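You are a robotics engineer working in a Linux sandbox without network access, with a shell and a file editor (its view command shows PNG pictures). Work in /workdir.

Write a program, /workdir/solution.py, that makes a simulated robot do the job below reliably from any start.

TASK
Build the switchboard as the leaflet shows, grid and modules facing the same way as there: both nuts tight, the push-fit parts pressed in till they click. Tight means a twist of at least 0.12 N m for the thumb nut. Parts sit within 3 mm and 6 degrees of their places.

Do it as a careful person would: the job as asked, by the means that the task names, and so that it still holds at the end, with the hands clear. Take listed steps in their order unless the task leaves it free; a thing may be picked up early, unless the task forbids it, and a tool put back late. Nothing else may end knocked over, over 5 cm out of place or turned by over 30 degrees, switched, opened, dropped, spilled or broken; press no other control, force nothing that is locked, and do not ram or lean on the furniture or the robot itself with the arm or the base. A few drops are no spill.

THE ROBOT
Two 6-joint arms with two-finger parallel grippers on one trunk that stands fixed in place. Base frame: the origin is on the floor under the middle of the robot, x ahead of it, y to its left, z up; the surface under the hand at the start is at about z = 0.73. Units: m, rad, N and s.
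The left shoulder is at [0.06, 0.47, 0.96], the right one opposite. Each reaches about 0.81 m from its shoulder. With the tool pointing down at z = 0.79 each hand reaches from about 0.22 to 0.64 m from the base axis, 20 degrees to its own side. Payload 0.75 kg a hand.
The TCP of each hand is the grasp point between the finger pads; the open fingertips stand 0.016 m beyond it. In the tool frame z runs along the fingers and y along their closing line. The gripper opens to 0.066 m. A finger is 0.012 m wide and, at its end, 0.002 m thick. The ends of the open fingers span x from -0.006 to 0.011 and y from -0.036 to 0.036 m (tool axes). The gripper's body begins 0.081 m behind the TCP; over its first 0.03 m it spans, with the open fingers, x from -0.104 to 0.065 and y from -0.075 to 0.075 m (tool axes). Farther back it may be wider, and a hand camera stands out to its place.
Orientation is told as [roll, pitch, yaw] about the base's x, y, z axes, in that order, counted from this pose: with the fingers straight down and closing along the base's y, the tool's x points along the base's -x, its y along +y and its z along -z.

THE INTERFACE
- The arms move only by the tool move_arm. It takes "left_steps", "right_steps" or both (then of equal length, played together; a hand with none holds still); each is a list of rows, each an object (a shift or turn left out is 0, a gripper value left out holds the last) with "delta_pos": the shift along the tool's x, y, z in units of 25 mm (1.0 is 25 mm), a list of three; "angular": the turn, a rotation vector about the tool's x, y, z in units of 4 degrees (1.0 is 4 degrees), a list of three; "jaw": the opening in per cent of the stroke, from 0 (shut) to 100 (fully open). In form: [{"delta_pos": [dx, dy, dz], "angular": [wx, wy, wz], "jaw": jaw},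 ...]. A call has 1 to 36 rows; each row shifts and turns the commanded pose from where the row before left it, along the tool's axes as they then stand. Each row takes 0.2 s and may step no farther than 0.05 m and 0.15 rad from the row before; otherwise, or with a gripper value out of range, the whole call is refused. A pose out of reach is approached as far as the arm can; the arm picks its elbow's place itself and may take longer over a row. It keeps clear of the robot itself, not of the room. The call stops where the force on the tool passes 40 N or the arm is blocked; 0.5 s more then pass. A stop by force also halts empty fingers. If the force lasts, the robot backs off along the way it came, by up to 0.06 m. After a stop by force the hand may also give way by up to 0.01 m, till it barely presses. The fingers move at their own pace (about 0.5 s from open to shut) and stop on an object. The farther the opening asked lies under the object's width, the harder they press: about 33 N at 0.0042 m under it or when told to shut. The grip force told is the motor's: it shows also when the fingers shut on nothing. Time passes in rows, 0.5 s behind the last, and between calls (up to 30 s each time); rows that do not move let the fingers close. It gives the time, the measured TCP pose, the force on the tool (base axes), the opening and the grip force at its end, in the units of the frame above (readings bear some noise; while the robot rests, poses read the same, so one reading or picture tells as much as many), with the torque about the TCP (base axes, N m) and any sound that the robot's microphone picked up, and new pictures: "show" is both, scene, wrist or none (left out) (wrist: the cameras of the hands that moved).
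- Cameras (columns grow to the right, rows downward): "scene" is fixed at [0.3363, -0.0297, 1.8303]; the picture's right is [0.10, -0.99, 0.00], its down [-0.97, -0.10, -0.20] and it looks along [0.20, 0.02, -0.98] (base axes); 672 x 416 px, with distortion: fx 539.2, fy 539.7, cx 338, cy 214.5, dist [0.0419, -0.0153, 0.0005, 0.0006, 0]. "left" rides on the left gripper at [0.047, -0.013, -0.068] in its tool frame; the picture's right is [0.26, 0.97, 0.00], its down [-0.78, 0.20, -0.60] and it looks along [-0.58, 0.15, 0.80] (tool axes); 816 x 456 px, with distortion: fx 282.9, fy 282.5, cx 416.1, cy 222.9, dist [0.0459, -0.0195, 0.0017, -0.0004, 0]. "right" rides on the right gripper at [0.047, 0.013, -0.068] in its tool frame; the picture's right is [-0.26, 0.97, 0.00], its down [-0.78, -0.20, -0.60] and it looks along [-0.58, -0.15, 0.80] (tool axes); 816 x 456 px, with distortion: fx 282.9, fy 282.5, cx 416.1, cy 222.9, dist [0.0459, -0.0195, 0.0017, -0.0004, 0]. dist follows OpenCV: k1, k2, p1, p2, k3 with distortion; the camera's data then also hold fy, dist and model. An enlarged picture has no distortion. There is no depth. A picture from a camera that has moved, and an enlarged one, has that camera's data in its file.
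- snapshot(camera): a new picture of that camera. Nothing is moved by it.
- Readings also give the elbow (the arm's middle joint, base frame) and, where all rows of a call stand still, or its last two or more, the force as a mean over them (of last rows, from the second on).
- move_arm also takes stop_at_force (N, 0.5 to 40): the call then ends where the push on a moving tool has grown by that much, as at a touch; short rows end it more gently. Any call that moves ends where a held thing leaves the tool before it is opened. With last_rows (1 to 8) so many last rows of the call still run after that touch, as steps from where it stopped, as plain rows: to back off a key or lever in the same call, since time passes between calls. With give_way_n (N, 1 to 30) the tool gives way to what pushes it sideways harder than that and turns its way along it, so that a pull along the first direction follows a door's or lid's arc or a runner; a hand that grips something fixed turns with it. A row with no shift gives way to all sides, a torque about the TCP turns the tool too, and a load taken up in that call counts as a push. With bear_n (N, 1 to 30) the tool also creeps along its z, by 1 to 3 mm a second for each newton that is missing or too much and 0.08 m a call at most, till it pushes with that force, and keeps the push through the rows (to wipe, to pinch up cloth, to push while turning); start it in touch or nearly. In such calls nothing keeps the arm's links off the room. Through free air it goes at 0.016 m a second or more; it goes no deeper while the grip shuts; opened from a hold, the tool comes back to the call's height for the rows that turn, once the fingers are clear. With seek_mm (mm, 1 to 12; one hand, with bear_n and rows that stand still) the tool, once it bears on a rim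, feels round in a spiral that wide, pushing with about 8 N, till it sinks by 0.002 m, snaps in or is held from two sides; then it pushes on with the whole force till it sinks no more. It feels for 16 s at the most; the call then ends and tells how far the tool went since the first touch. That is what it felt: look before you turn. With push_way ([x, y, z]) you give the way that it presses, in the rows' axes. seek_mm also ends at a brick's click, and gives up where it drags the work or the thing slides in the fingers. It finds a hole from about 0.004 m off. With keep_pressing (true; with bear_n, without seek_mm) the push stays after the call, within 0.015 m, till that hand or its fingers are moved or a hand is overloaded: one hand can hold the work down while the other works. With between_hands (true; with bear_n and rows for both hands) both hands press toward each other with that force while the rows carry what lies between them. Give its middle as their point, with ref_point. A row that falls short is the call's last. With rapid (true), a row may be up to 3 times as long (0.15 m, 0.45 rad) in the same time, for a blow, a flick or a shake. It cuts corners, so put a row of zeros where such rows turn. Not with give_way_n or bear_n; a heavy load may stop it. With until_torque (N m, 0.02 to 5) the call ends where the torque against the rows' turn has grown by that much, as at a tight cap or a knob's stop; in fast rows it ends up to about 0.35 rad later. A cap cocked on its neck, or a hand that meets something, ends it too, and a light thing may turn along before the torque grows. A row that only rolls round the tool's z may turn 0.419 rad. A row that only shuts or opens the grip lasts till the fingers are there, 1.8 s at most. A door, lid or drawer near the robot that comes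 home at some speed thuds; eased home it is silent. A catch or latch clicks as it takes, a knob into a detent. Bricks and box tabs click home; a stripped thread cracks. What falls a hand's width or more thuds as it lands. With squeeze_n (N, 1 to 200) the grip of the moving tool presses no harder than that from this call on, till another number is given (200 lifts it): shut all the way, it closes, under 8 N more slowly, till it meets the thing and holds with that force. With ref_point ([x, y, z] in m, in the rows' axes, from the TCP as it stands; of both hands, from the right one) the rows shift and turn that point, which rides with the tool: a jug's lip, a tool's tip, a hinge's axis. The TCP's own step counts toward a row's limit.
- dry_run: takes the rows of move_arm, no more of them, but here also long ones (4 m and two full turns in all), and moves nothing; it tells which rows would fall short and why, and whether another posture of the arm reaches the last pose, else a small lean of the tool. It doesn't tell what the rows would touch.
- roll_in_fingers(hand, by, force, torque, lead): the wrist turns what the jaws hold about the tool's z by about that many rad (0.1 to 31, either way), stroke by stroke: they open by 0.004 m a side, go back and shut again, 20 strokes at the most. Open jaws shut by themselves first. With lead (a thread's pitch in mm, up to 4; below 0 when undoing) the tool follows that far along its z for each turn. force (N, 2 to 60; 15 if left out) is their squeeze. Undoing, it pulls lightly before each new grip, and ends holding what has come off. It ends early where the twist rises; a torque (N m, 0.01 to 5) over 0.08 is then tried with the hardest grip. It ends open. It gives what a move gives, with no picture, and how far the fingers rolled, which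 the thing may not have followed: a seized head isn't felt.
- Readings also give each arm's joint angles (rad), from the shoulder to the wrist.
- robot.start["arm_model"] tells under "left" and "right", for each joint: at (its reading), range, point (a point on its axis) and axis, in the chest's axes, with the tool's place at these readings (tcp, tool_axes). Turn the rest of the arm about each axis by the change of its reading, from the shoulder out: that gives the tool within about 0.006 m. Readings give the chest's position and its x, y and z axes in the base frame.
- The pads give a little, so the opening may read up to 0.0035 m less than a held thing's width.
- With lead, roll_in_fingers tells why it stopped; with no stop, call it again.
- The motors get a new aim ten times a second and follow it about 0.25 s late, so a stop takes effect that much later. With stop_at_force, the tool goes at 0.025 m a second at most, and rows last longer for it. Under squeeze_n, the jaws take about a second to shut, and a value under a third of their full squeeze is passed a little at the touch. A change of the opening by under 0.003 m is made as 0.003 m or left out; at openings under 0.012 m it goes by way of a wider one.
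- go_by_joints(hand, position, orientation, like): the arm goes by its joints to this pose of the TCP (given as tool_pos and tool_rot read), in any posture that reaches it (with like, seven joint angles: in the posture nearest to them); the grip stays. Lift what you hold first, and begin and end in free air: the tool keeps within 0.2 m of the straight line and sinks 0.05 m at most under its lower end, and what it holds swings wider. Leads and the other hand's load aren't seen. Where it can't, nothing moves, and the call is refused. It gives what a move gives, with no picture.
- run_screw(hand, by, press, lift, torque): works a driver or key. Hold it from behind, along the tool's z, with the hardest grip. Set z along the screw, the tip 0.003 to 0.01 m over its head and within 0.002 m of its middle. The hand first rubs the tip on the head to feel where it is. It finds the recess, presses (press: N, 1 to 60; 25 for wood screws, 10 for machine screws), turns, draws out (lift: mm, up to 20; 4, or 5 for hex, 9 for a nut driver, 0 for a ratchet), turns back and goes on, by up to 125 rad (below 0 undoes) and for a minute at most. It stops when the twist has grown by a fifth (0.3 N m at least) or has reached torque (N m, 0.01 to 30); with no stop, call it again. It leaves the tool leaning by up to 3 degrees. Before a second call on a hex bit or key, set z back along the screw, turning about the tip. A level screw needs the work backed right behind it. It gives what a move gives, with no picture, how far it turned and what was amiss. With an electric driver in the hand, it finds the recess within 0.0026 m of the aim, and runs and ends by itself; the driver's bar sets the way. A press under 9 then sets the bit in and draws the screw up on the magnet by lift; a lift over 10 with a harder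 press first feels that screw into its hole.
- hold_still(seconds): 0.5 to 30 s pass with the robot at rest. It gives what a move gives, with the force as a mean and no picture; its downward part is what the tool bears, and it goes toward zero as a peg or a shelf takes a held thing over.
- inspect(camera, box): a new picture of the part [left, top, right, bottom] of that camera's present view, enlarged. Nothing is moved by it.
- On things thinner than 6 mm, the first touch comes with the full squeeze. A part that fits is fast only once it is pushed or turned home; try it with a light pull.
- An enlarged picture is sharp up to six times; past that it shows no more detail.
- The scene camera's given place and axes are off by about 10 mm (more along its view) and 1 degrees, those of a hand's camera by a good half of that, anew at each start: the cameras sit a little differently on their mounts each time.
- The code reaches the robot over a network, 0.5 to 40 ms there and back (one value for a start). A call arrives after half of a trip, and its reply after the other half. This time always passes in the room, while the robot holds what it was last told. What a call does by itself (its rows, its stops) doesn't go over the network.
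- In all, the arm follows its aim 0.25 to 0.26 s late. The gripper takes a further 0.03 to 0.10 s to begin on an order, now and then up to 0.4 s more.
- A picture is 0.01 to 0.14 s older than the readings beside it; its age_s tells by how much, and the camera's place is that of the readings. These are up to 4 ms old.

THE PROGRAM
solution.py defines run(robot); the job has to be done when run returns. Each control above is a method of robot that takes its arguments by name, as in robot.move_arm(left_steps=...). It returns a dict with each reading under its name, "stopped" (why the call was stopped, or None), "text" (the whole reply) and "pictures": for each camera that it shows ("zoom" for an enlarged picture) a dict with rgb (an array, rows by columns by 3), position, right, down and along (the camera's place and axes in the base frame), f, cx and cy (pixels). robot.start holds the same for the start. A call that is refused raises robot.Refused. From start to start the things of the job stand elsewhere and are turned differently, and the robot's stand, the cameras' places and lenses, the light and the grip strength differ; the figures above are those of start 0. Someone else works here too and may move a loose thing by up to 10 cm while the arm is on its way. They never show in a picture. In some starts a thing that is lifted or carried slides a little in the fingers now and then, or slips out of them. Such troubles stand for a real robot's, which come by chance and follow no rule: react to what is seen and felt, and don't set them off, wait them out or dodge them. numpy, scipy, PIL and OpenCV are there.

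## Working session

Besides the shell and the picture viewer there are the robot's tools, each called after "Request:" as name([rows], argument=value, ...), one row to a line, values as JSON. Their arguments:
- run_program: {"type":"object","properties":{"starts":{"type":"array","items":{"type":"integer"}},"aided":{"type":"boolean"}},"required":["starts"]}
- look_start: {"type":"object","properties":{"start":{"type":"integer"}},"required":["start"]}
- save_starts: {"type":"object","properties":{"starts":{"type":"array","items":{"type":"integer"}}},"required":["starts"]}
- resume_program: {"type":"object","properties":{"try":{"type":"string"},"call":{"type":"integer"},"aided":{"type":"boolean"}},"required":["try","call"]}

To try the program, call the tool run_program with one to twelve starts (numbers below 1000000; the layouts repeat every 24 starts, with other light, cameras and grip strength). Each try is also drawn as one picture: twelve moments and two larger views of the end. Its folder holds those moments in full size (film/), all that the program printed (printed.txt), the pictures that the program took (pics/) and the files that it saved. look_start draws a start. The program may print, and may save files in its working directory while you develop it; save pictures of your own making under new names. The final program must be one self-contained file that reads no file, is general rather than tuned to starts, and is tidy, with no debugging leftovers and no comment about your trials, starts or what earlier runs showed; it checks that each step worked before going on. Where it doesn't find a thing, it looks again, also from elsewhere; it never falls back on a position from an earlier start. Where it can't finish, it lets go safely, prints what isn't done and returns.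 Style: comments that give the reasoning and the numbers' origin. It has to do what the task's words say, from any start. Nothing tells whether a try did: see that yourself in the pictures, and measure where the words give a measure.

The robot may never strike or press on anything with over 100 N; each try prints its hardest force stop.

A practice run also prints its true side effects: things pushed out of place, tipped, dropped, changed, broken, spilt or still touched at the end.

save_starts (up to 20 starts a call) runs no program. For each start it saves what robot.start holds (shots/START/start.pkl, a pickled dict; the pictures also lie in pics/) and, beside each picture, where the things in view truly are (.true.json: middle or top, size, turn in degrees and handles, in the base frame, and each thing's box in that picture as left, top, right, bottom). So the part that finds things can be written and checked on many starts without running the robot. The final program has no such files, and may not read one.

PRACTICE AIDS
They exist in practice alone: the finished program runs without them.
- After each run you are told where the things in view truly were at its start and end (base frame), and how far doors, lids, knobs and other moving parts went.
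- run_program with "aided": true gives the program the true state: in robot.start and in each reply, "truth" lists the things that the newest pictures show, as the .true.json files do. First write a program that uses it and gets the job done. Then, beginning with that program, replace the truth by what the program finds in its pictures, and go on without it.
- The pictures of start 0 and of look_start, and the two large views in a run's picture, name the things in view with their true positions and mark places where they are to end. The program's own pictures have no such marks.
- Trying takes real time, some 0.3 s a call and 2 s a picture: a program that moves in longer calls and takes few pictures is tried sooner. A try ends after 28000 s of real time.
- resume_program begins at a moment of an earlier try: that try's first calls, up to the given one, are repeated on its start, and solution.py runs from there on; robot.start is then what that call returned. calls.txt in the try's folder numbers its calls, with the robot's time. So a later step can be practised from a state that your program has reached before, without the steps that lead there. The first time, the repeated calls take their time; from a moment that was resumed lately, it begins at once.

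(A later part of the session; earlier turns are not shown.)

```bash
cd /workdir && ls && wc -l src/*.py dev/*.py && cat mk.sh o.sh && cat src/00_head.py src/10_shape.py src/15_parts.py
```

```text
dev
mk.sh
o.sh
pics
runs
shots
solution.py
src
start0
w
   98 src/00_head.py
  105 src/10_shape.py
   98 src/15_parts.py
  234 src/20_vision.py
   84 src/30_chart.py
  190 src/40_arm.py
   61 src/50_grasp.py
  104 src/60_job.py
   39 dev/base0.py
   23 dev/draw.py
   41 dev/e1.py
   65 dev/geo.py
   71 dev/harness.py
   32 dev/kin0.py
 1245 total
#!/bin/bash
# usage: mk.sh experiment.py
cat src/*.py dev/draw.py dev/harness.py $1 > solution.py && python -m py_compile solution.py && rm -rf __pycache__
#!/bin/bash
# usage: o.sh [run dir]
d=${1:-$(ls -d runs/* | tail -1)}
sed 's/ dq .*//; s/  */ /g; s/np.float64//g' $d/out.txt | cut -c1-${W:-260}
"""Builds the switchboard."""
import collections
import functools
import itertools

import cv2
import numpy as np
from scipy.linalg import block_diag
from scipy.spatial import ConvexHull
from scipy.spatial.transform import Rotation

MM = 0.001
DEG = np.pi / 180
TABLE = 0.73  # height of the table top, from the task
UP = np.array([0.0, 0.0, 1.0])


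# --------------------------------------------------------------------------------------
# Poses are 4 x 4 matrices; a twist is (shift, rotation vector) about a named point.
# --------------------------------------------------------------------------------------

def turn(vector):
    return cv2.Rodrigues(np.asarray(vector, float))[0]


def turn_of(R):
    return Rotation.from_matrix(R[:3, :3]).as_rotvec()


def rx(a):
    c, s = np.cos(a), np.sin(a)
    return np.array([[1.0, 0, 0], [0, c, -s], [0, s, c]])


def ry(a):
    c, s = np.cos(a), np.sin(a)
    return np.array([[c, 0, s], [0, 1.0, 0], [-s, 0, c]])


def rz(a):
    c, s = np.cos(a), np.sin(a)
    return np.array([[c, -s, 0], [s, c, 0], [0, 0, 1.0]])


def pose(p=(0, 0, 0), R=None):
    T = np.eye(4)
    T[:3, 3] = p
    if R is not None:
        T[:3, :3] = R
    return T


def inv(T):
    return pose(-T[:3, :3].T @ T[:3, 3], T[:3, :3].T)


def apply(T, points):
    return np.asarray(points, float) @ T[:3, :3].T + T[:3, 3]


def raised(T, dz):
    return pose(UP * dz) @ T


def twist_pose(twist, about):
    R = turn(twist[3:])
    return pose(about + twist[:3] - R @ about, R)


def twist_of(D, about):
    return np.r_[apply(D, about) - about, turn_of(D)]


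def yaw_of(T):
    return np.arctan2(T[1, 0] - T[0, 1], T[0, 0] + T[1, 1])


def tilt_of(T):
    return np.arccos(np.clip(T[2, 2], -1, 1))


def wrap(angle, period=2 * np.pi):
    return (angle + period / 2) % period - period / 2


def norm(v):
    return np.linalg.norm(v, axis=-1)


def unit(v):
    return v / np.maximum(norm(v), 1e-12)[..., None]


def spread_of(mm, degrees):
    """A twist's standard deviations, each given for all three axes or axis by axis."""
    return np.r_[np.ones(3) * mm * MM, np.ones(3) * degrees * DEG]


# --------------------------------------------------------------------------------------
# Shapes: unions of convex solids that can be ray-cast and whose edges can be looked for.
# --------------------------------------------------------------------------------------

class Solid:
    """A convex solid. `lines` are its straight edges, `rings` its round ones."""

    def __init__(self, corners, colour, lines=(), rings=()):
        self.corners = np.array(corners, float) * MM
        self.planes = np.unique(ConvexHull(self.corners).equations.round(7), axis=0)
        self.colour = colour
        self.lines = np.array(lines, float).reshape(-1, 2, 3) * MM
        self.rings = np.array(rings, float).reshape(-1, 4) * MM


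def prism(outline, z0, z1, colour):
    top = [(x, y, z1) for x, y in outline]
    return Solid(top + [(x, y, z0) for x, y in outline], colour, list(zip(top, top[1:] + top[:1])))


def box(x, y, wide, deep, z0, z1, colour, bevel=0.0, corner=0.0):
    """A rounded edge shows 0.29 of its radius inside of both its faces."""
    def ring(z, inset):
        return [(x + a * (wide / 2 - inset), y + b * (deep / 2 - inset), z)
                for a, b in ((-1, -1), (1, -1), (1, 1), (-1, 1))]
    cut = 0.29 * bevel
    lines = list(zip(ring(z0, 0.29 * corner), ring(z1, 0.29 * corner)))
    for level in ring(z0 + cut, cut), ring(z1 - cut, cut):
        lines += zip(level, level[1:] + level[:1])
    return Solid(ring(z0, 0) + ring(z1, 0), colour, lines)


def cylinder(x, y, across, z0, z1, colour, bevel=0.0):
    angles = np.arange(16) * np.pi / 8
    r, cut = across / 2, 0.29 * bevel
    corners = [(x + r * np.cos(a), y + r * np.sin(a), z) for a in angles for z in (z0, z1)]
    rings = [(x, y, z1 - cut, r - cut)] + ([(x, y, z0 + cut, r - cut)] if z1 - z0 > 0.5 else [])
    solid = Solid(corners, colour, rings=rings)
    solid.barrel = np.array([x, y, z0 + bevel, z1 - bevel, r]) * MM
    return solid


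class Shape:
    def __init__(self, solids, spacing):
        self.solids = solids
        self.planes = np.vstack([s.planes for s in solids])
        self.first = np.cumsum([0] + [len(s.planes) for s in solids])[:-1]
        self.owner = np.repeat(np.arange(len(solids)), [len(s.planes) for s in solids])
        self.colours = np.array([s.colour for s in solids], float)
        corners = np.vstack([s.corners for s in solids])
        self.low, self.high = corners.min(0), corners.max(0)
        self.middle = (self.low + self.high) / 2
        self.radius = norm(corners - self.middle).max()
        self.hull = corners[ConvexHull(corners).vertices]
        self.spacing = spacing * MM
        self.barrels = [s.barrel for s in solids if len(s.rings) == 2 and s.barrel[3] - s.barrel[2] > 3 * MM]
        points, ways = [np.zeros((0, 3))], [np.zeros((0, 3))]
        for solid in solids:
            for a, b in solid.lines:
                length = norm(b - a)
                if length > 2.6 * MM:
                    n = max(2, round(length / self.spacing + 0.01))
                    rim = min(0.25, 1.0 * MM / length)  # corners are rounded: keep off them
                    share = rim + (1 - 2 * rim) * (np.arange(n) + 0.5) / n
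                    points.append(a + np.outer(share, b - a))
                    ways.append(np.tile((b - a) / length, (n, 1)))
            for x, y, z, r in solid.rings:
                n = max(8, round(2 * np.pi * r / min(self.spacing, 2 * MM)))
                c, s = np.cos(np.arange(n) * 2 * np.pi / n), np.sin(np.arange(n) * 2 * np.pi / n)
                points.append(np.c_[x + r * c, y + r * s, np.full(n, z)])
                ways.append(np.c_[-s, c, np.zeros(n)])
        self.points, self.ways = np.vstack(points), np.vstack(ways)

    def edges(self, eye):
        """Edge points with their directions; a cylinder's outline depends on the eye."""
        points, ways = [self.points], [self.ways]
        for x, y, z0, z1, r in self.barrels:
            away = eye[:2] - (x, y)
            spread = np.arccos(min(1.0, r / max(norm(away), 1e-9)))
            n = max(2, round((z1 - z0) / min(self.spacing, 2 * MM)))
            z = z0 + (z1 - z0) * (np.arange(n) + 0.5) / n
            for a in np.arctan2(away[1], away[0]) + np.array([-spread, spread]):
                points.append(np.c_[np.tile((x + r * np.cos(a), y + r * np.sin(a)), (n, 1)), z])
                ways.append(np.tile(UP, (n, 1)))
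        return np.vstack(points), np.vstack(ways)

    def cast(self, eye, rays):
        """Distance, colour and normal where each ray first meets the shape."""
        slope = rays @ self.planes[:, :3].T
        slope[np.abs(slope) < 1e-9] = 1e-9
        t = -(self.planes[:, :3] @ eye + self.planes[:, 3]) / slope
        entries = np.where(slope < 0, t, -np.inf)
        enter = np.maximum.reduceat(entries, self.first, axis=1)
        leave = np.minimum.reduceat(np.where(slope > 0, t, np.inf), self.first, axis=1)
        enter[(enter > leave) | (enter < 0)] = np.inf
        solid = enter.argmin(1)
        face = np.where(self.owner == solid[:, None], entries, -np.inf).argmax(1)
        return enter.min(1), self.colours[solid], self.planes[face, :3]

    def distance(self, points):
        """How far each point is outside the shape at least; below 0 inside."""
        beyond = points @ self.planes[:, :3].T + self.planes[:, 3]
        return np.maximum.reduceat(beyond, self.first, axis=1).min(1)


# --------------------------------------------------------------------------------------
# The parts, measured in enlarged pictures (mm). Each stands on z = 0, and +y is the way
# that is up in the leaflet: where the triangles, the earth pin and the red marks point.
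# --------------------------------------------------------------------------------------

# Colours as the cameras give them in middling light; only their ratios matter.
TABLE_GREY, WHITE, DARK, BLACK = (128, 138, 151), (178, 186, 196), (58, 62, 74), (38, 42, 49)
RED, BRASS, WOOD, BROWN = (158, 52, 62), (180, 150, 60), (100, 78, 76), (115, 85, 75)
SLATE, TEAL, STEEL = (62, 70, 88), (47, 96, 120), (160, 170, 195)

RIM, PLATE, STUD = 36, 4, 86  # the case's height, the grid's thickness, a stud's distance from the middle
WIDE = ("outlet", "regulator")
# The leaflet's modules in its order, with the middles of their windows in the grid.
WINDOWS = [("outlet", -24.67, -35), ("outlet", 24.67, -35), ("regulator", 25.75, 35),
           ("switch", -37, 35), ("switch", -11.25, 35), ("switch", -62.75, -35), ("switch", 62.75, -35),
           ("pilot", -62.75, 35), ("fuse", 62.75, 35)]
MODULES = {kind for kind, _, _ in WINDOWS}


def triangles(y, z):
    return [prism([(x - 6.4, y), (x + 6.4, y), (x, y + 8.4)], z, z + 0.2, WHITE) for x in (-30, 30)]


def case_shape():
    solids = [box(0, 0, 204, 152, 0, 10, WOOD)] + triangles(66.7, RIM)
    for side, colour in (1, RED), (-1, BLACK):
        solids += [box(side * 91, 0, 22, 152, 0, RIM, WOOD, 0.5, 0.5), box(0, side * 71, 160, 10, 0, RIM, WOOD, 0.5, 0.5),
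                   cylinder(side * STUD, 0, 4.5, RIM, 51, STEEL)]
        for wall in -1, 1:
            solids += [box(wall * 32.25, side * 28, 2.5, 14, 10, 16.5, colour),
                       box(0, side * 28 + wall * 8.25, 62, 2.5, 10, 16.5, colour)]
    return Shape(solids, 4)


def grid_shape():
    solids = [box(0, 0, 194.5, 28, 0, PLATE, SLATE), box(0, 0, 100, 14, PLATE, 14, SLATE, 0.8, 0.8)] + triangles(60, PLATE)
    for side in -1, 1:
        ends = sorted([-97.25, 97.25] + [x + way * (21.5 if kind in WIDE else 10.25)
                                         for kind, x, y in WINDOWS for way in (-1, 1) if y * side > 0])
        solids += [box((a + b) / 2, side * 35, b - a, 42, 0, PLATE, SLATE) for a, b in zip(ends[::2], ends[1::2])]
        solids += [box(0, side * 63.5, 194.5, 15, 0, PLATE, SLATE),
                   cylinder(side * STUD, 0, 6.6, PLATE - 0.1, PLATE + 0.05, BLACK)]
    return Shape(solids, 4)


def cover_shape():
    solids = [box(0, 0, 150, 24.4, 19, 22, TEAL)]
    for side in -1, 1:
        solids += [box(0, side * 66.3, 150, 17, 19, 22, TEAL), box(side * 87.9, 0, 25.8, 149.6, 19, 22, TEAL, 0, 3),
                   box(side * 99.55, 0, 2.5, 149.6, 0, 19, TEAL, 0, 3), box(0, side * 73.55, 196.6, 2.5, 0, 19, TEAL)]
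    return Shape(solids, 4)


def bar_shape(colour):
    return Shape([box(0, 0, 60, 12, 0, 15.3, colour, 0.5, 0.5)]
                 + [cylinder(12 * k, 0, 5.5, 15.3, 16.5, BRASS, 0.4) for k in range(-2, 3)], 2)


def module_shape(wide, *marks):
    return Shape([box(0, 0, wide, 44.2, 12, 30, WHITE, 0.5, 1.5), box(0, 0, wide - 3.2, 41.2, 0, 12, DARK, 0.5, 1), *marks], 2)


def dot(x, y, across):
    return cylinder(x, y, across, 30, 30.1, BLACK)


@functools.lru_cache(maxsize=64)
def finger_shape(gap):
    """The two fingers in the tool's frame; only their outlines near the tips are looked for."""
    solids = []
    for side in -1, 1:
        def section(z, low, high, inner, outer):
            return [(x, side * (gap / MM / 2 + y), z) for x, y in ((low, inner), (high, inner), (high, outer), (low, outer))]
        tip, waist = section(16.1, -1.15, 8.77, 0.05, 2.02), section(-30, -17.34, 18.19, 4.42, 21.53)
        solids.append(Solid(tip + waist, BLACK, list(zip(tip, waist))[:3] + [tip[:2]]))
        solids.append(Solid(waist + section(-44, -22, 22, 4.4, 28) + section(-70, -22, 30, 4.4, 34), BLACK))
    return Shape(solids, 1.5)


SHAPES = {
    "case": case_shape(),
    "grid": grid_shape(),
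    "cover": cover_shape(),
    "red bar": bar_shape((140, 60, 68)),
    "black bar": bar_shape((52, 57, 68)),
    "nut": Shape([cylinder(0, 0, 16, 0, 11, BRASS, 1), cylinder(0, 0, 7.1, 10.9, 11.05, (70, 58, 25))], 1.2),
    "knob": Shape([cylinder(0, 0, 24, 0, 14, BROWN, 2)], 1.5),
    "outlet": module_shape(45, dot(0, 11.1, 7.5), dot(-9.5, -7.9, 5.5), dot(9.5, -7.9, 5.5)),
    "regulator": module_shape(45, cylinder(0, 0, 6, 30, 38, (135, 148, 175), 0.8),
                              *[dot(17.5 * np.sin(k * 55 * DEG), 17.5 * np.cos(k * 55 * DEG), 2.1 + 0.4 * k)
                                for k in range(-2, 3)]),
    "switch": module_shape(22.8, box(0, 13.7, 8, 3.9, 33.9, 34.3, RED),
                           Solid([(8.5 * a, 18 * b, z) for a in (-1, 1) for b in (-1, 1) for z in (30, 32.2 + 1.6 * b)], WHITE)),
    "pilot": module_shape(22.8, box(0, 0, 13.4, 25.7, 30, 32, RED, 0.5)),
    "fuse": module_shape(22.8, box(0, 0, 13.6, 30, 30, 33, BLACK, 0.5)),
}
```

```bash
cd /workdir && cat src/20_vision.py src/30_chart.py
```

```text
# --------------------------------------------------------------------------------------
# Seeing: a body is a (shape, pose) pair; its edges are looked for where it should be.
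# --------------------------------------------------------------------------------------

class Picture:
    def __init__(self, data):
        self.rgb = data["rgb"].astype(np.float32)
        self.size = np.array(self.rgb.shape[1::-1])
        self.f = np.array([data["f"], data.get("fy", data["f"])])
        self.centre = np.array([data["cx"], data["cy"]])
        self.dist = np.array(data.get("dist", np.zeros(5)), float)
        axes = np.array([data["right"], data["down"], data["along"]]).T
        self.T = pose(data["position"], Rotation.from_matrix(axes).as_matrix())
        self.blurs = {}

    @property
    def eye(self):
        return self.T[:3, 3]

    def project(self, points):
        local = (points - self.eye) @ self.T[:3, :3]
        # The lens polynomial folds back far outside the picture, so it is cut off there.
        x, y = np.moveaxis(local[..., :2] / np.maximum(local[..., 2:], 1e-4), -1, 0)
        k1, k2, p1, p2 = self.dist[:4]
        r2 = np.minimum(x * x + y * y, 3.2)
        grow = 1 + k1 * r2 + k2 * r2 * r2
        cx, cy = np.clip(x, -2, 2), np.clip(y, -2, 2)
        return np.stack([x * grow + 2 * p1 * cx * cy + p2 * (r2 + 2 * cx * cx),
                         y * grow + p1 * (r2 + 2 * cy * cy) + 2 * p2 * cx * cy], -1) * self.f + self.centre

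    def rays(self, pixels):
        flat = ((np.asarray(pixels, float) - self.centre) / self.f).reshape(-1, 1, 2)
        flat = cv2.undistortPoints(flat, np.eye(3), self.dist).reshape(-1, 2)
        return unit(np.c_[flat, np.ones(len(flat))]) @ self.T[:3, :3].T

    def inside(self, pixels, margin=2):
        return ((pixels > margin) & (pixels < self.size - 1 - margin)).all(-1)

    def scale(self, point):
        """Metres to a pixel at this point."""
        return max((point - self.eye) @ self.T[:3, 2], 0.02) / self.f[0]

    def blurred(self, sigma):
        sigma = 2 ** (round(2 * np.log2(sigma)) / 2)
        if sigma not in self.blurs:
            self.blurs[sigma] = cv2.GaussianBlur(self.rgb, (0, 0), sigma)
        return self.blurs[sigma]

    def sample(self, pixels, sigma=0.7):
        """The colours at a table (rows, columns, 2) of pixel places."""
        return cv2.remap(self.blurred(sigma), pixels.astype(np.float32), None, cv2.INTER_LINEAR,
                         borderMode=cv2.BORDER_REPLICATE)


def cast(eye, rays, bodies):
    """Distance, paint, brightness and index of the body (-1: the table) along each ray."""
    depth = np.where(rays[:, 2] < -0.01, (TABLE - eye[2]) / np.minimum(rays[:, 2], -0.01), 10.0)
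    # The table is put 3 mm low so that it cannot swallow a flat part whose pose is a bit off.
    depth += 3 * MM
    colour = np.tile(np.array(TABLE_GREY, float), (len(rays), 1))
    light, which = np.ones(len(rays)), np.full(len(rays), -1)
    for i, (shape, T) in enumerate(bodies):
        to = apply(T, shape.middle) - eye
        near = np.flatnonzero(to @ to - np.maximum(rays @ to, 0) ** 2 < shape.radius ** 2)
        if len(near):
            t, own, normal = shape.cast(apply(inv(T), eye), rays[near] @ T[:3, :3])
            hit = t < depth[near]
            # The light comes from above: upright faces have about 0.65 of a top's brightness.
            light[near[hit]] = 0.65 + 0.35 * (normal[hit] @ T[2, :3])
            depth[near[hit]], colour[near[hit]], which[near[hit]] = t[hit], own[hit], i
    return depth, colour, light, which


def contrast(a, b):
    return (b - a) / ((a + b) / 2 + 15)


class Edges:
    """The edge points of a body that should show in a picture, with the step in colour at each."""

    def __init__(self, picture, shape, T, others=()):
        self.picture, self.about = picture, apply(T, shape.middle)
        eye = picture.eye
        points, ways = shape.edges(apply(inv(T), eye))
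        points, ways = apply(T, points), ways @ T[:3, :3].T
        across = np.cross(unit(points - eye), ways)
        seen = picture.inside(picture.project(points), 4) & (norm(across) > 0.3)
        points, ways, across = points[seen], ways[seen], unit(across[seen])
        far = norm(points - eye)
        step = np.maximum(0.5 * MM, 1.2 * far / picture.f[0])
        targets = np.vstack([points + k * across * step[:, None] for k in (-1, 1, 0)])
        depth, paint, light, which = (a.reshape(3, len(points), *a.shape[1:])
                                      for a in cast(eye, unit(targets - eye), [(shape, T), *others]))
        own = which[:2] == 0
        shown = (depth[2] > far - 1.5 * MM) & own.any(0) & (own | (depth[:2] > far - 4 * MM)).all(0)
        jump = contrast(*(paint * light[..., None])[:2])
        keep = shown & (norm(jump) > 0.28)
        self.points, self.ways, self.jump = points[keep], ways[keep], jump[keep]
        # Where a thing meets the table its shadow blurs the edge, so those edges count little.
        foot = (which[:2] < 0).any(0) & (points[:, 2] < TABLE + 1.5 * MM)
        # Two faces of one paint differ by the light alone: in a shadow hardly, or the other way round.
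        self.crease = norm(contrast(*paint[:2]))[keep] < 0.28
        self.weight = np.where(foot[keep], 0.25, np.where(self.crease, 0.6, 1.0))

    def __len__(self):
        return len(self.points)

    def placed(self, twist):
        """Points, pixels and the edges' normals in the picture, with the body moved by a twist."""
        D = twist_pose(twist, self.about)
        points = apply(D, self.points)
        pixels, ahead = self.picture.project(np.stack([points, points + self.ways @ D[:3, :3].T * 1e-4]))
        along = unit(ahead - pixels)
        return points, pixels, np.c_[-along[:, 1], along[:, 0]]

    def slopes(self, points, pixels, normals):
        """Pixels along each normal for a unit of each part of a twist."""
        shift = ((self.picture.project(points + np.eye(3)[:, None] * 1e-5) - pixels) * normals).sum(2).T * 1e5
        return np.c_[shift, np.cross(points - self.about, shift)]

    def measure(self, twist, reach):
        """For each point: its slopes, how many pixels off the edge is, and how clear it is (0 to 1)."""
        points, pixels, normals = self.placed(twist)
        pace = max(0.5, reach / 10)
        offsets = np.arange(-round(reach / pace) - 2, round(reach / pace) + 3) * pace
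        line = pixels[:, None] + offsets[:, None] * normals[:, None]
        side = normals[:, None, ::-1] * (1.5, -1.5)
        profile = sum(self.picture.sample(line + k * side, max(0.7, 0.7 * pace)) for k in (-1, 0, 1)) / 3
        rise = (profile[:, 4:] - profile[:, :-4]) / (profile.mean(1, keepdims=True) + 15)
        size = norm(self.jump)
        # A response of 1 is the whole step in colour that is expected there.
        response = np.einsum("nkc,nc->nk", rise, self.jump / (size * np.minimum(size, 1.0))[:, None])
        response = np.where(self.crease[:, None], np.maximum(response, -0.6 * response), response)
        offsets = offsets[3:-3]
        peak = (response[:, 1:-1] >= response[:, :-2]) & (response[:, 1:-1] > response[:, 2:])
        liking = np.minimum(response[:, 1:-1], 0.6) * np.exp(-(offsets / reach) ** 2)
        best = np.where(peak, liking, -9).argmax(1)
        rows = np.arange(len(best))
        a, b, c = (response[rows, best + k] for k in range(3))
        fine = np.clip(0.5 * (a - c) / np.minimum(a - 2 * b + c, -1e-6), -0.5, 0.5)
        clear = np.clip((b - 0.05) / 0.15, 0, 1) * peak[rows, best] * self.picture.inside(pixels)
        return self.slopes(points, pixels, normals), offsets[best] + fine * pace, clear


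class Fit:
    """A twist for each set of edges that lays it onto its picture, and the share of it that agrees."""

    def __init__(self, sets, spread):
        """`spread` is the joint covariance of the twists before looking."""
        reaches = []
        for i, edges in enumerate(sets):
            J = edges.slopes(*edges.placed(np.zeros(6)))
            own = spread[6 * i:6 * i + 6, 6 * i:6 * i + 6]
            reaches.append(np.clip(2.5 * np.sqrt(((J @ own) * J).sum(1).mean()), 3.0, 40.0))
        twists, last = np.zeros((len(sets), 6)), 0
        while last < 2:
            last += max(reaches) <= 3.0
            found = []
            for edges, twist, reach in zip(sets, twists, reaches):
                J, off, clear = edges.measure(twist, reach)
                # Edges are found to 0.4 pixels, and the shapes are true to 0.12 mm.
                noise = np.maximum(np.hypot(0.4, 0.12 * MM * norm(J[:, :3])), reach / 8)
                found.append((J / noise[:, None], (off + J @ twist) / noise, clear * edges.weight))
            for width in 6, 4, 3, 2, 2:
                infos, pulls, self.scores = [], [], []
                for edges, twist, (J, off, clear) in zip(sets, twists, found):
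                    miss = off - J @ twist
                    # Neighbouring points err together: about six count as one measurement.
                    weight = clear / (1 + (miss / width) ** 2) ** 2 / 6
                    info, pull = J.T @ (J * weight[:, None]), J.T @ (weight * off)
                    # Shading shifts all edges of a body alike, by about a fifth of a pixel.
                    floor = np.r_[[0.2 * edges.picture.scale(edges.about)] * 3, [0.05 * DEG] * 3] ** 2
                    soften = np.linalg.inv(np.eye(6) + info * floor)
                    infos.append(soften @ info)
                    pulls.append(soften @ pull)
                    due = np.where(edges.crease, np.maximum(clear, 0.3 * edges.weight), edges.weight)
                    self.scores.append(clear @ np.exp(-0.5 * (miss / 2.5) ** 2) / due.sum())
                info = block_diag(*infos)
                solved = np.linalg.solve(np.eye(len(info)) + info @ spread, np.c_[np.concatenate(pulls), info])
                self.pull, self.gain = solved[:, 0], solved[:, 1:]
                twists = (spread @ self.pull).reshape(-1, 6)
            reaches = [max(0.6 * reach, 3.0) for reach in reaches]
        self.motions = [twist_pose(twist, edges.about) for twist, edges in zip(twists, sets)]


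def slide(edges, radius, turns=(0.0,), keep=1):
    """Coarse search: the best motions along the table (within `radius`, by these turns) with their scores."""
    picture, about = edges.picture, edges.about
    if len(edges) < 6:
        return []
    pace = max(1.0, max(1.2 * MM, radius / 14) / picture.scale(about))
    pick = np.arange(0, len(edges), 1 + len(edges) // 160)
    middle = picture.project(about)
    span = int(np.ceil(radius / picture.scale(about) / pace))
    placed = [edges.placed(np.r_[0, 0, 0, 0, 0, a])[1:] for a in turns]
    extent = min(max(np.abs(p[pick] - middle).max() for p, _ in placed), 2 * picture.size.max())
    half = int(extent / pace) + span + 3
    lattice = middle + pace * np.stack(np.meshgrid(*[np.arange(-half, half + 1)] * 2), -1)
    patch = np.log(picture.sample(lattice, 0.7 * pace) + 15)
    slope = np.concatenate(np.gradient(patch, axis=(1, 0)), 2) * picture.inside(lattice)[..., None]
    slope = slope.reshape(-1, 6)
    shifts = np.array([s for s in itertools.product(range(-span, span + 1), repeat=2) if np.hypot(*s) <= span + 0.5])
    size = norm(edges.jump[pick])
    hue = edges.jump[pick] / (size * np.minimum(size, 1.0))[:, None]
    weight = edges.weight[pick] / edges.weight[pick].sum()
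    stride = np.array([1, 2 * half + 1])
    scores = []
    for pixels, normals in placed:
        cells = np.clip(np.round((pixels[pick] - middle) / pace).astype(int) + half, span, 2 * half - span)
        wanted = (normals[pick, :, None] * hue[:, None]).reshape(-1, 6).astype(np.float32)
        response = np.einsum("nkc,nc->nk", slope[(cells @ stride)[:, None] + shifts @ stride], wanted)
        scores.append(weight @ np.clip(response / 0.22, -0.5, 1))
    scores, found = np.array(scores), []
    for _ in range(keep):
        i, j = np.unravel_index(scores.argmax(), scores.shape)
        ray = picture.rays(middle + pace * shifts[j])[0]
        there = picture.eye + ray * (about[2] - picture.eye[2]) / min(ray[2], -0.05)
        found.append((float(scores[i, j]), twist_pose(np.r_[there - about, 0, 0, turns[i]], about)))
        scores[np.ix_(np.abs(wrap(np.array(turns) - turns[i])) < 25 * DEG, norm(shifts - shifts[j]) < 2.5)] = -1
    return found


def settle(picture, shape, T, spreads, others=()):
    """Fits one body from a rough pose, once for each spread: its score and its pose."""
    score = 0.0
    for spread in spreads:
        edges = Edges(picture, shape, T, others)
        if len(edges) < 10:
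            return 0.0, T
        fit = Fit([edges], np.diag(spread ** 2))
        score, T = fit.scores[0], fit.motions[0] @ T
    return score, T


# --------------------------------------------------------------------------------------
# The chart: one Kalman filter over the parts' poses and the errors of arms and cameras.
# Every picture improves all of them, so the motors' readings come to give the true pose.
# --------------------------------------------------------------------------------------

AGREES = 0.5  # a body in its true pose has 0.7 to 0.9 of its edges agree, one elsewhere under 0.35


class Frame:
    """An uncertain pose that rides on a parent (None: the table); errors are in its own axes."""

    def __init__(self, chart, parent, T, spread, shape=None):
        self.chart, self.shape = chart, shape
        self.slot = slice(len(chart.P), len(chart.P) + 6)
        chart.frames.append(self)
        chart.P = np.pad(chart.P, (0, 6))
        self.put(parent, T, spread)

    def put(self, parent, T, spread):
        """Forgets what was known of the frame and sets it at T."""
        self.parent = parent
        self.local = T if parent is None else inv(parent.T) @ T
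        self.chart.P[self.slot] = self.chart.P[:, self.slot] = 0
        self.doubt(spread)

    def doubt(self, spread):
        self.chart.P[self.slot, self.slot] += np.diag(spread ** 2)

    @property
    def T(self):
        return self.local if self.parent is None else self.parent.T @ self.local

    @property
    def p(self):
        return self.T[:3, 3]

    @property
    def body(self):
        return self.shape, self.T

    def own_slopes(self, about):
        T = self.T
        R = T[:3, :3]
        return np.block([[R, np.cross(R.T, about - T[:3, 3]).T], [np.zeros((3, 3)), R]])

    def slopes(self, about):
        """The frame's twist about a point for a unit of each error in the chart."""
        A = np.zeros((6, len(self.chart.P))) if self.parent is None else self.parent.slopes(about)
        A[:, self.slot] = self.own_slopes(about)
        return A

    def correct(self, change):
        self.local = self.local @ pose(change[:3], turn(change[3:]))


class Chart:
    def __init__(self):
        self.frames, self.P = [], np.zeros((0, 0))

    def learn(self, picture, camera, frames, hiding=()):
        """Corrects the chart by those frames that agree with the picture; gives each one's score."""
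        picture.T = camera.T
        bodies = {frame: frame.body for frame in frames}
        sets = {frame: Edges(picture, *bodies[frame], [bodies[f] for f in frames if f is not frame] + list(hiding))
                for frame in frames}
        sets = {frame: edges for frame, edges in sets.items() if edges.weight.sum() >= 16}
        scores = {}
        while sets:
            A = np.vstack([frame.slopes(edges.about) - camera.slopes(edges.about) for frame, edges in sets.items()])
            PA = self.P @ A.T
            fit = Fit(list(sets.values()), A @ PA)
            scores.update(zip(sets, fit.scores))
            if min(fit.scores) > AGREES:
                change = PA @ fit.pull
                for frame in self.frames:
                    frame.correct(change[frame.slot])
                self.P -= PA @ fit.gain @ PA.T
                self.P = (self.P + self.P.T) / 2
                picture.T = camera.T
                break
            sets = {frame: edges for frame, edges in sets.items() if scores[frame] > AGREES}
        return scores
```

```bash
cd /workdir && cat src/40_arm.py src/50_grasp.py
```

```text
# --------------------------------------------------------------------------------------
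# The arms. Lengths and joint ranges are those of robot.start["arm_model"].
# --------------------------------------------------------------------------------------

UPPER_ARM, ELBOW_BEND, FOREARM, HAND = np.hypot(0.05955, 0.3), np.arctan2(0.05955, 0.3), 0.3, 0.1997
# Kept off the joints' stops, and off the straight elbow and wrist where a joint loses its say.
LOWEST, HIGHEST = np.array([[-1.6, -0.8, 0.5, -1.5, 0.25, -2.95], [1.6, 1.18, 2.7, 1.5, 2.1, 2.95]])
STROKE = 0.066
DOWN = np.diag([-1.0, 1, -1])
TIP = np.array([3.8, 0, 16]) * MM  # midway between the fingertips, in the tool's frame


class Joints(Frame):
    """The tool as seen from the shoulder; its six errors are the zero points of the joints."""

    def __init__(self, chart, stand, sign):
        self.sign, self.zeros, self.angles, self.rest = sign, np.zeros(6), np.zeros(6), np.eye(4)
        super().__init__(chart, stand, np.eye(4), np.array([0.012, 0.012, 0.015, 0.04, 0.05, 0.03]))

    def forward(self, q):
        """The tool's pose, and each joint's axis with a point on it."""
        upper = rz(self.sign * q[0]) @ ry(q[1])
        fore = upper @ ry(q[2]) @ rz(self.sign * q[3])
        R = fore @ ry(q[4]) @ rz(self.sign * q[5])
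        elbow = UPPER_ARM * (upper @ ry(ELBOW_BEND))[:, 2]
        wrist = elbow + FOREARM * fore[:, 2]
        axes = [self.sign * UP, upper[:, 1], upper[:, 1], self.sign * fore[:, 2], fore[:, 1], self.sign * R[:, 2]]
        return pose(wrist + HAND * R[:, 2], R), np.array(axes), np.array([0 * UP, 0 * UP, elbow, wrist, wrist, wrist])

    def backward(self, T):
        """The angles for a pose, elbow up; beyond reach the elbow comes out straight."""
        x, y, z = wrist = T[:3, 3] - HAND * T[:3, 2]
        bend = np.arccos(np.clip((wrist @ wrist - UPPER_ARM ** 2 - FOREARM ** 2) / (2 * UPPER_ARM * FOREARM), -1, 1))
        rise = np.arctan2(np.hypot(x, y), z) - np.arctan2(FOREARM * np.sin(bend), UPPER_ARM + FOREARM * np.cos(bend))
        M = (rz(np.arctan2(y, x)) @ ry(rise + bend)).T @ T[:3, :3]
        return np.array([self.sign * np.arctan2(y, x), rise - ELBOW_BEND, bend + ELBOW_BEND,
                         self.sign * np.arctan2(M[1, 2], M[0, 2]), tilt_of(M), self.sign * np.arctan2(M[2, 1], -M[2, 0])])

    def read(self, angles, T):
        # The angles are rounded more coarsely than the pose; `rest` makes up the difference.
        self.angles, self.rest = angles, inv(self.forward(angles)[0]) @ T
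        self.correct(np.zeros(6))

    def own_slopes(self, about):
        _, axes, points = self.forward(self.angles + self.zeros)
        stand = self.parent.T
        axes = axes @ stand[:3, :3].T
        return np.c_[np.cross(axes, about - apply(stand, points)), axes].T

    def correct(self, change):
        self.zeros = self.zeros + change
        self.local = self.forward(self.angles + self.zeros)[0] @ self.rest


class Arm:
    """Moves the tool to true poses, allowing for what the chart knows and for the joints' friction."""

    def __init__(self, robot, chart, side):
        self.robot, self.side, self.sign = robot, side, 1.0 if side == "right" else -1.0
        self.shoulder = pose((0.06, -0.47 * self.sign, 0.96))
        self.stand = Frame(chart, None, self.shoulder, spread_of((7, 4, 4), 0.5))
        self.joints = Joints(chart, self.stand, self.sign)
        self.tool = Frame(chart, self.joints, np.eye(4), np.zeros(6))
        self.take(robot.start)
        mount = inv(self.reading) @ Picture(robot.start["pictures"][side]).T
        self.camera = Frame(chart, self.tool, self.tool.T @ mount, spread_of(4.5, 0.35))
        self.regain()

    def take(self, reply):
        def value(name):
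            return np.array(reply[f"{self.side}_{name}"], float)
        self.reply = reply
        self.reading = pose(value("tool_pos"), Rotation.from_euler("xyz", value("tool_rot")).as_matrix() @ DOWN)
        self.force, self.gap = value("force"), float(value("finger_gap"))
        # The third of the seven angles belongs to no joint.
        self.joints.read(np.delete(value("joint angles"), 2), inv(self.shoulder) @ self.reading)
        # The encoders count in steps of 1.5 mrad, which leaves this much open at each new pose.
        self.tool.put(self.joints, self.joints.T, spread_of(0.35, 0.08))
        self.tool.shape = finger_shape(round(self.gap, 4))

    @property
    def angles(self):
        return self.angles_for(self.tool.T)

    def angles_for(self, T):
        return self.joints.backward(inv(self.stand.T) @ T)

    def pose_for(self, angles):
        return self.stand.T @ self.joints.forward(angles)[0]

    def margin(self, T):
        """How far (rad) the joints are from their limits in this pose; below 0 it is out of reach."""
        q = self.angles_for(T)
        return min((q - LOWEST).min(), (HIGHEST - q).min())

    def order_for(self, angles):
        """The angles to command so that the joints come to rest at these true ones."""
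        self.way = np.clip(self.way + (angles - self.aim) / 0.002, -1, 1)
        self.aim = angles
        # Fitted to readings (mrad): shoulder and elbow sag under the arm's weight, and friction,
        # which grows with that load, stops each joint short on the side that it comes from.
        upper, fore = np.sin(angles[1] + ELBOW_BEND), np.sin(angles[1] + angles[2])
        sag = np.array([0, 19.6 * upper + 11.5 * fore, 8.2 * fore, 0, 0, 0])
        friction = np.array([2.7, 3.9 + 14.1 * upper + 8.3 * fore, 4 + 4.6 * fore, 3.2, 4.2, 3.7])
        return angles - self.joints.zeros + (self.way * friction - sag) / 1000 + self.trim

    def regain(self):
        """Rows add to the commanded pose, which is unknown at the start and after a stop: sets it anew."""
        self.aim, self.way, self.trim = self.angles, np.zeros(6), np.zeros(6)
        order = self.order_for(self.aim)
        self.command = self.shoulder @ self.joints.forward(order)[0]
        turned = Rotation.from_matrix(self.command[:3, :3] @ DOWN).as_euler("xyz")
        self.take(self.robot.go_by_joints(hand=self.side, position=self.command[:3, 3].tolist(),
                                          orientation=turned.tolist(), like=np.insert(order, 2, 0).tolist()))

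    def rows_to(self, order):
        """Rows from the commanded pose to that of new angles, within the limits of 0.05 m and 0.15 rad."""
        before, self.command = self.command, self.shoulder @ self.joints.forward(order)[0]
        step = inv(before) @ self.command
        n = int(max(norm(step[:3, 3]) / 0.048, norm(turn_of(step)) / 0.145)) + 1
        each = turn_of(step) / n
        return [{"delta_pos": (turn(-each * k) @ step[:3, 3] / n / 0.025).tolist(), "angular": (each / (4 * DEG)).tolist()}
                for k in range(n)]

    def send(self, rows, gap=None, **options):
        """Plays rows; False if they were cut short."""
        if gap is not None:
            rows[0] = dict(rows[0], jaw=float(np.clip(100 * gap / STROKE, 0, 100)))
        for first in range(0, len(rows), 36):
            self.take(self.robot.move_arm(**{f"{self.side}_steps": rows[first:first + 36]}, **options))
            if self.reply["stopped"]:
                self.regain()
                return False
        return True

    def follow(self, poses, gap=None, **options):
        return self.send([row for T in poses for row in self.rows_to(self.order_for(self.angles_for(T)))], gap, **options)

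    def grip(self, gap, **options):
        return self.send([{}], gap, **options)

    @property
    def goal(self):
        return self.pose_for(self.aim)

    def line(self, T, step=20 * MM, start=None):
        """Poses on the straight way to T, slowing down toward its end."""
        start = self.goal if start is None else start
        twist = twist_of(T @ inv(start), start[:3, 3])
        n = int(1.3 * max(norm(twist[:3]) / step, norm(twist[3:]) / 0.1)) + 1
        return [twist_pose(twist * (1 - (1 - k / n) ** 1.5), start[:3, 3]) @ start for k in range(1, n + 1)]

    def arc(self, start, end, step):
        """Poses between two others by turning the joints evenly, at a steady height of the tips."""
        a, b = self.angles_for(start), self.angles_for(end)
        low, high = apply(start, TIP)[2], apply(end, TIP)[2]
        n = int(1.3 * max(norm(end[:3, 3] - start[:3, 3]) / step, np.abs(b - a).max() / 0.16)) + 1
        shares = [0.5 * k / n + 0.25 - 0.25 * np.cos(np.pi * k / n) for k in range(1, n + 1)]
        poses = [self.pose_for(a + share * (b - a)) for share in shares]
        return [raised(T, max(0.0, low + share * (high - low) - apply(T, TIP)[2])) for T, share in zip(poses, shares)]

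    def miss(self, T):
        """How far the tool is from T, as the way that a point 30 mm from the tips has yet to go."""
        twist = twist_of(T @ inv(self.tool.T), apply(T, TIP))
        return np.hypot(norm(twist[:3]), 30 * MM * norm(twist[3:]))

    def landing(self, T):
        """The last 5 mm down to T, with every joint turning so that its friction is on a known side."""
        end = self.angles_for(T)
        run = end - self.angles_for(raised(T, 5 * MM))
        run = np.where(np.abs(run) > 0.003, run, np.where(run < -0.001, -0.003, 0.003))
        return [self.pose_for(end - share * run) for share in (1, 1, 0.5, 0.2, 0)]

    def reach(self, T, within, gap=None):
        """Comes down to T, and does so again with a trimmed order while it misses."""
        for _ in range(4):
            landing = self.landing(T)
            if not self.follow(self.line(landing[0], 12 * MM) + landing[1:], gap):
                return False
            if self.miss(T) < within:
                break
            self.trim = np.clip(self.trim + 0.8 * (self.aim - self.angles), -0.02, 0.02)
        return self.miss(T) < within + 2 * MM

    def picture(self):
        picture = Picture(self.robot.snapshot(camera=self.side)["pictures"][self.side])
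        picture.T = self.camera.T
        return picture


# --------------------------------------------------------------------------------------
# Grasps. The pads always lie flat on two faces; the tool may lean about its closing line,
# which lengthens the arm's reach without tilting the part.
# --------------------------------------------------------------------------------------

Grasp = collections.namedtuple("Grasp", "T width cost")


def lattice(low, high, pace):
    return np.array(list(itertools.product(*[np.linspace(a, b, int((b - a) / pace) + 2) for a, b in zip(low, high)])))


# The rail, the bracket behind it and the hand camera (mm, tool frame), each with 5 mm to spare.
HAND_BODY = MM * np.vstack([lattice((-30, -80, -105), (38, 80, -68), 14), lattice((-115, -28, -140), (-55, 28, -90), 14),
                            lattice((35, -28, -92), (68, 28, -60), 14)])


def hand_points(gap):
    """Points on the hand's surface, in the tool's frame."""
    share = np.linspace(0, 1, 16)[:, None, None] ** 1.5
    tip = np.array([(x, y, 16) for x in (-1.2, 3.8, 8.8) for y in (0, 2)])
    root = np.array([(x, y, -44) for x in (-22, 3, 28) for y in (4, 22)])
    finger = (tip + share * (root - tip)).reshape(-1, 3) * MM + (0, gap / 2, 0)
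    return np.vstack([finger, finger * (1, -1, 1), HAND_BODY])


def room(points, bodies):
    """The least distance from the points to the bodies, up to 20 mm."""
    least = 20 * MM
    for shape, T in bodies:
        near = points[norm(points - apply(T, shape.middle)) < shape.radius + least]
        if len(near):
            least = min(least, shape.distance(apply(inv(T), near)).min())
    return least


def tool_at(tip, yaw, lean=0.0):
    R = rz(yaw) @ ry(lean) @ DOWN
    return pose(np.asarray(tip, float) - R @ TIP, R)


@functools.lru_cache(maxsize=None)
def grasps_of(kind, to_fit):
    """Grasps in the part's frame. In the case there is room for the fingers only along y."""
    size = SHAPES[kind].high - SHAPES[kind].low
    if kind in ("nut", "knob"):
        height, ways = 3.0, [(yaw, size[0]) for yaw in range(0, 360, 30)]
    else:
        height, width = {"grid": (5.5, 14 * MM), "cover": (17.5, 24.4 * MM)}.get(kind, (20.0 if kind in MODULES else 8.0, size[1]))
        ways = [(0, width), (180, width)]
        if not to_fit and size[0] < STROKE - 5 * MM:
            ways += [(90, size[0]), (270, size[0])]
    found = []
    for (yaw, width), lean in itertools.product(ways, range(-36, 37, 6)):
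        # Leaning lowers a corner of the 10 mm tip; the pad's middle, 4 mm up, stays over the part's.
        slant = np.sin(lean * DEG)
        tip = rz(yaw * DEG) @ (-4 * slant, 0, height + 3 * abs(slant)) * MM
        found.append(Grasp(tool_at(tip, yaw * DEG, lean * DEG), width, (lean / 20) ** 2 + (width > 50 * MM)))
    return found
```

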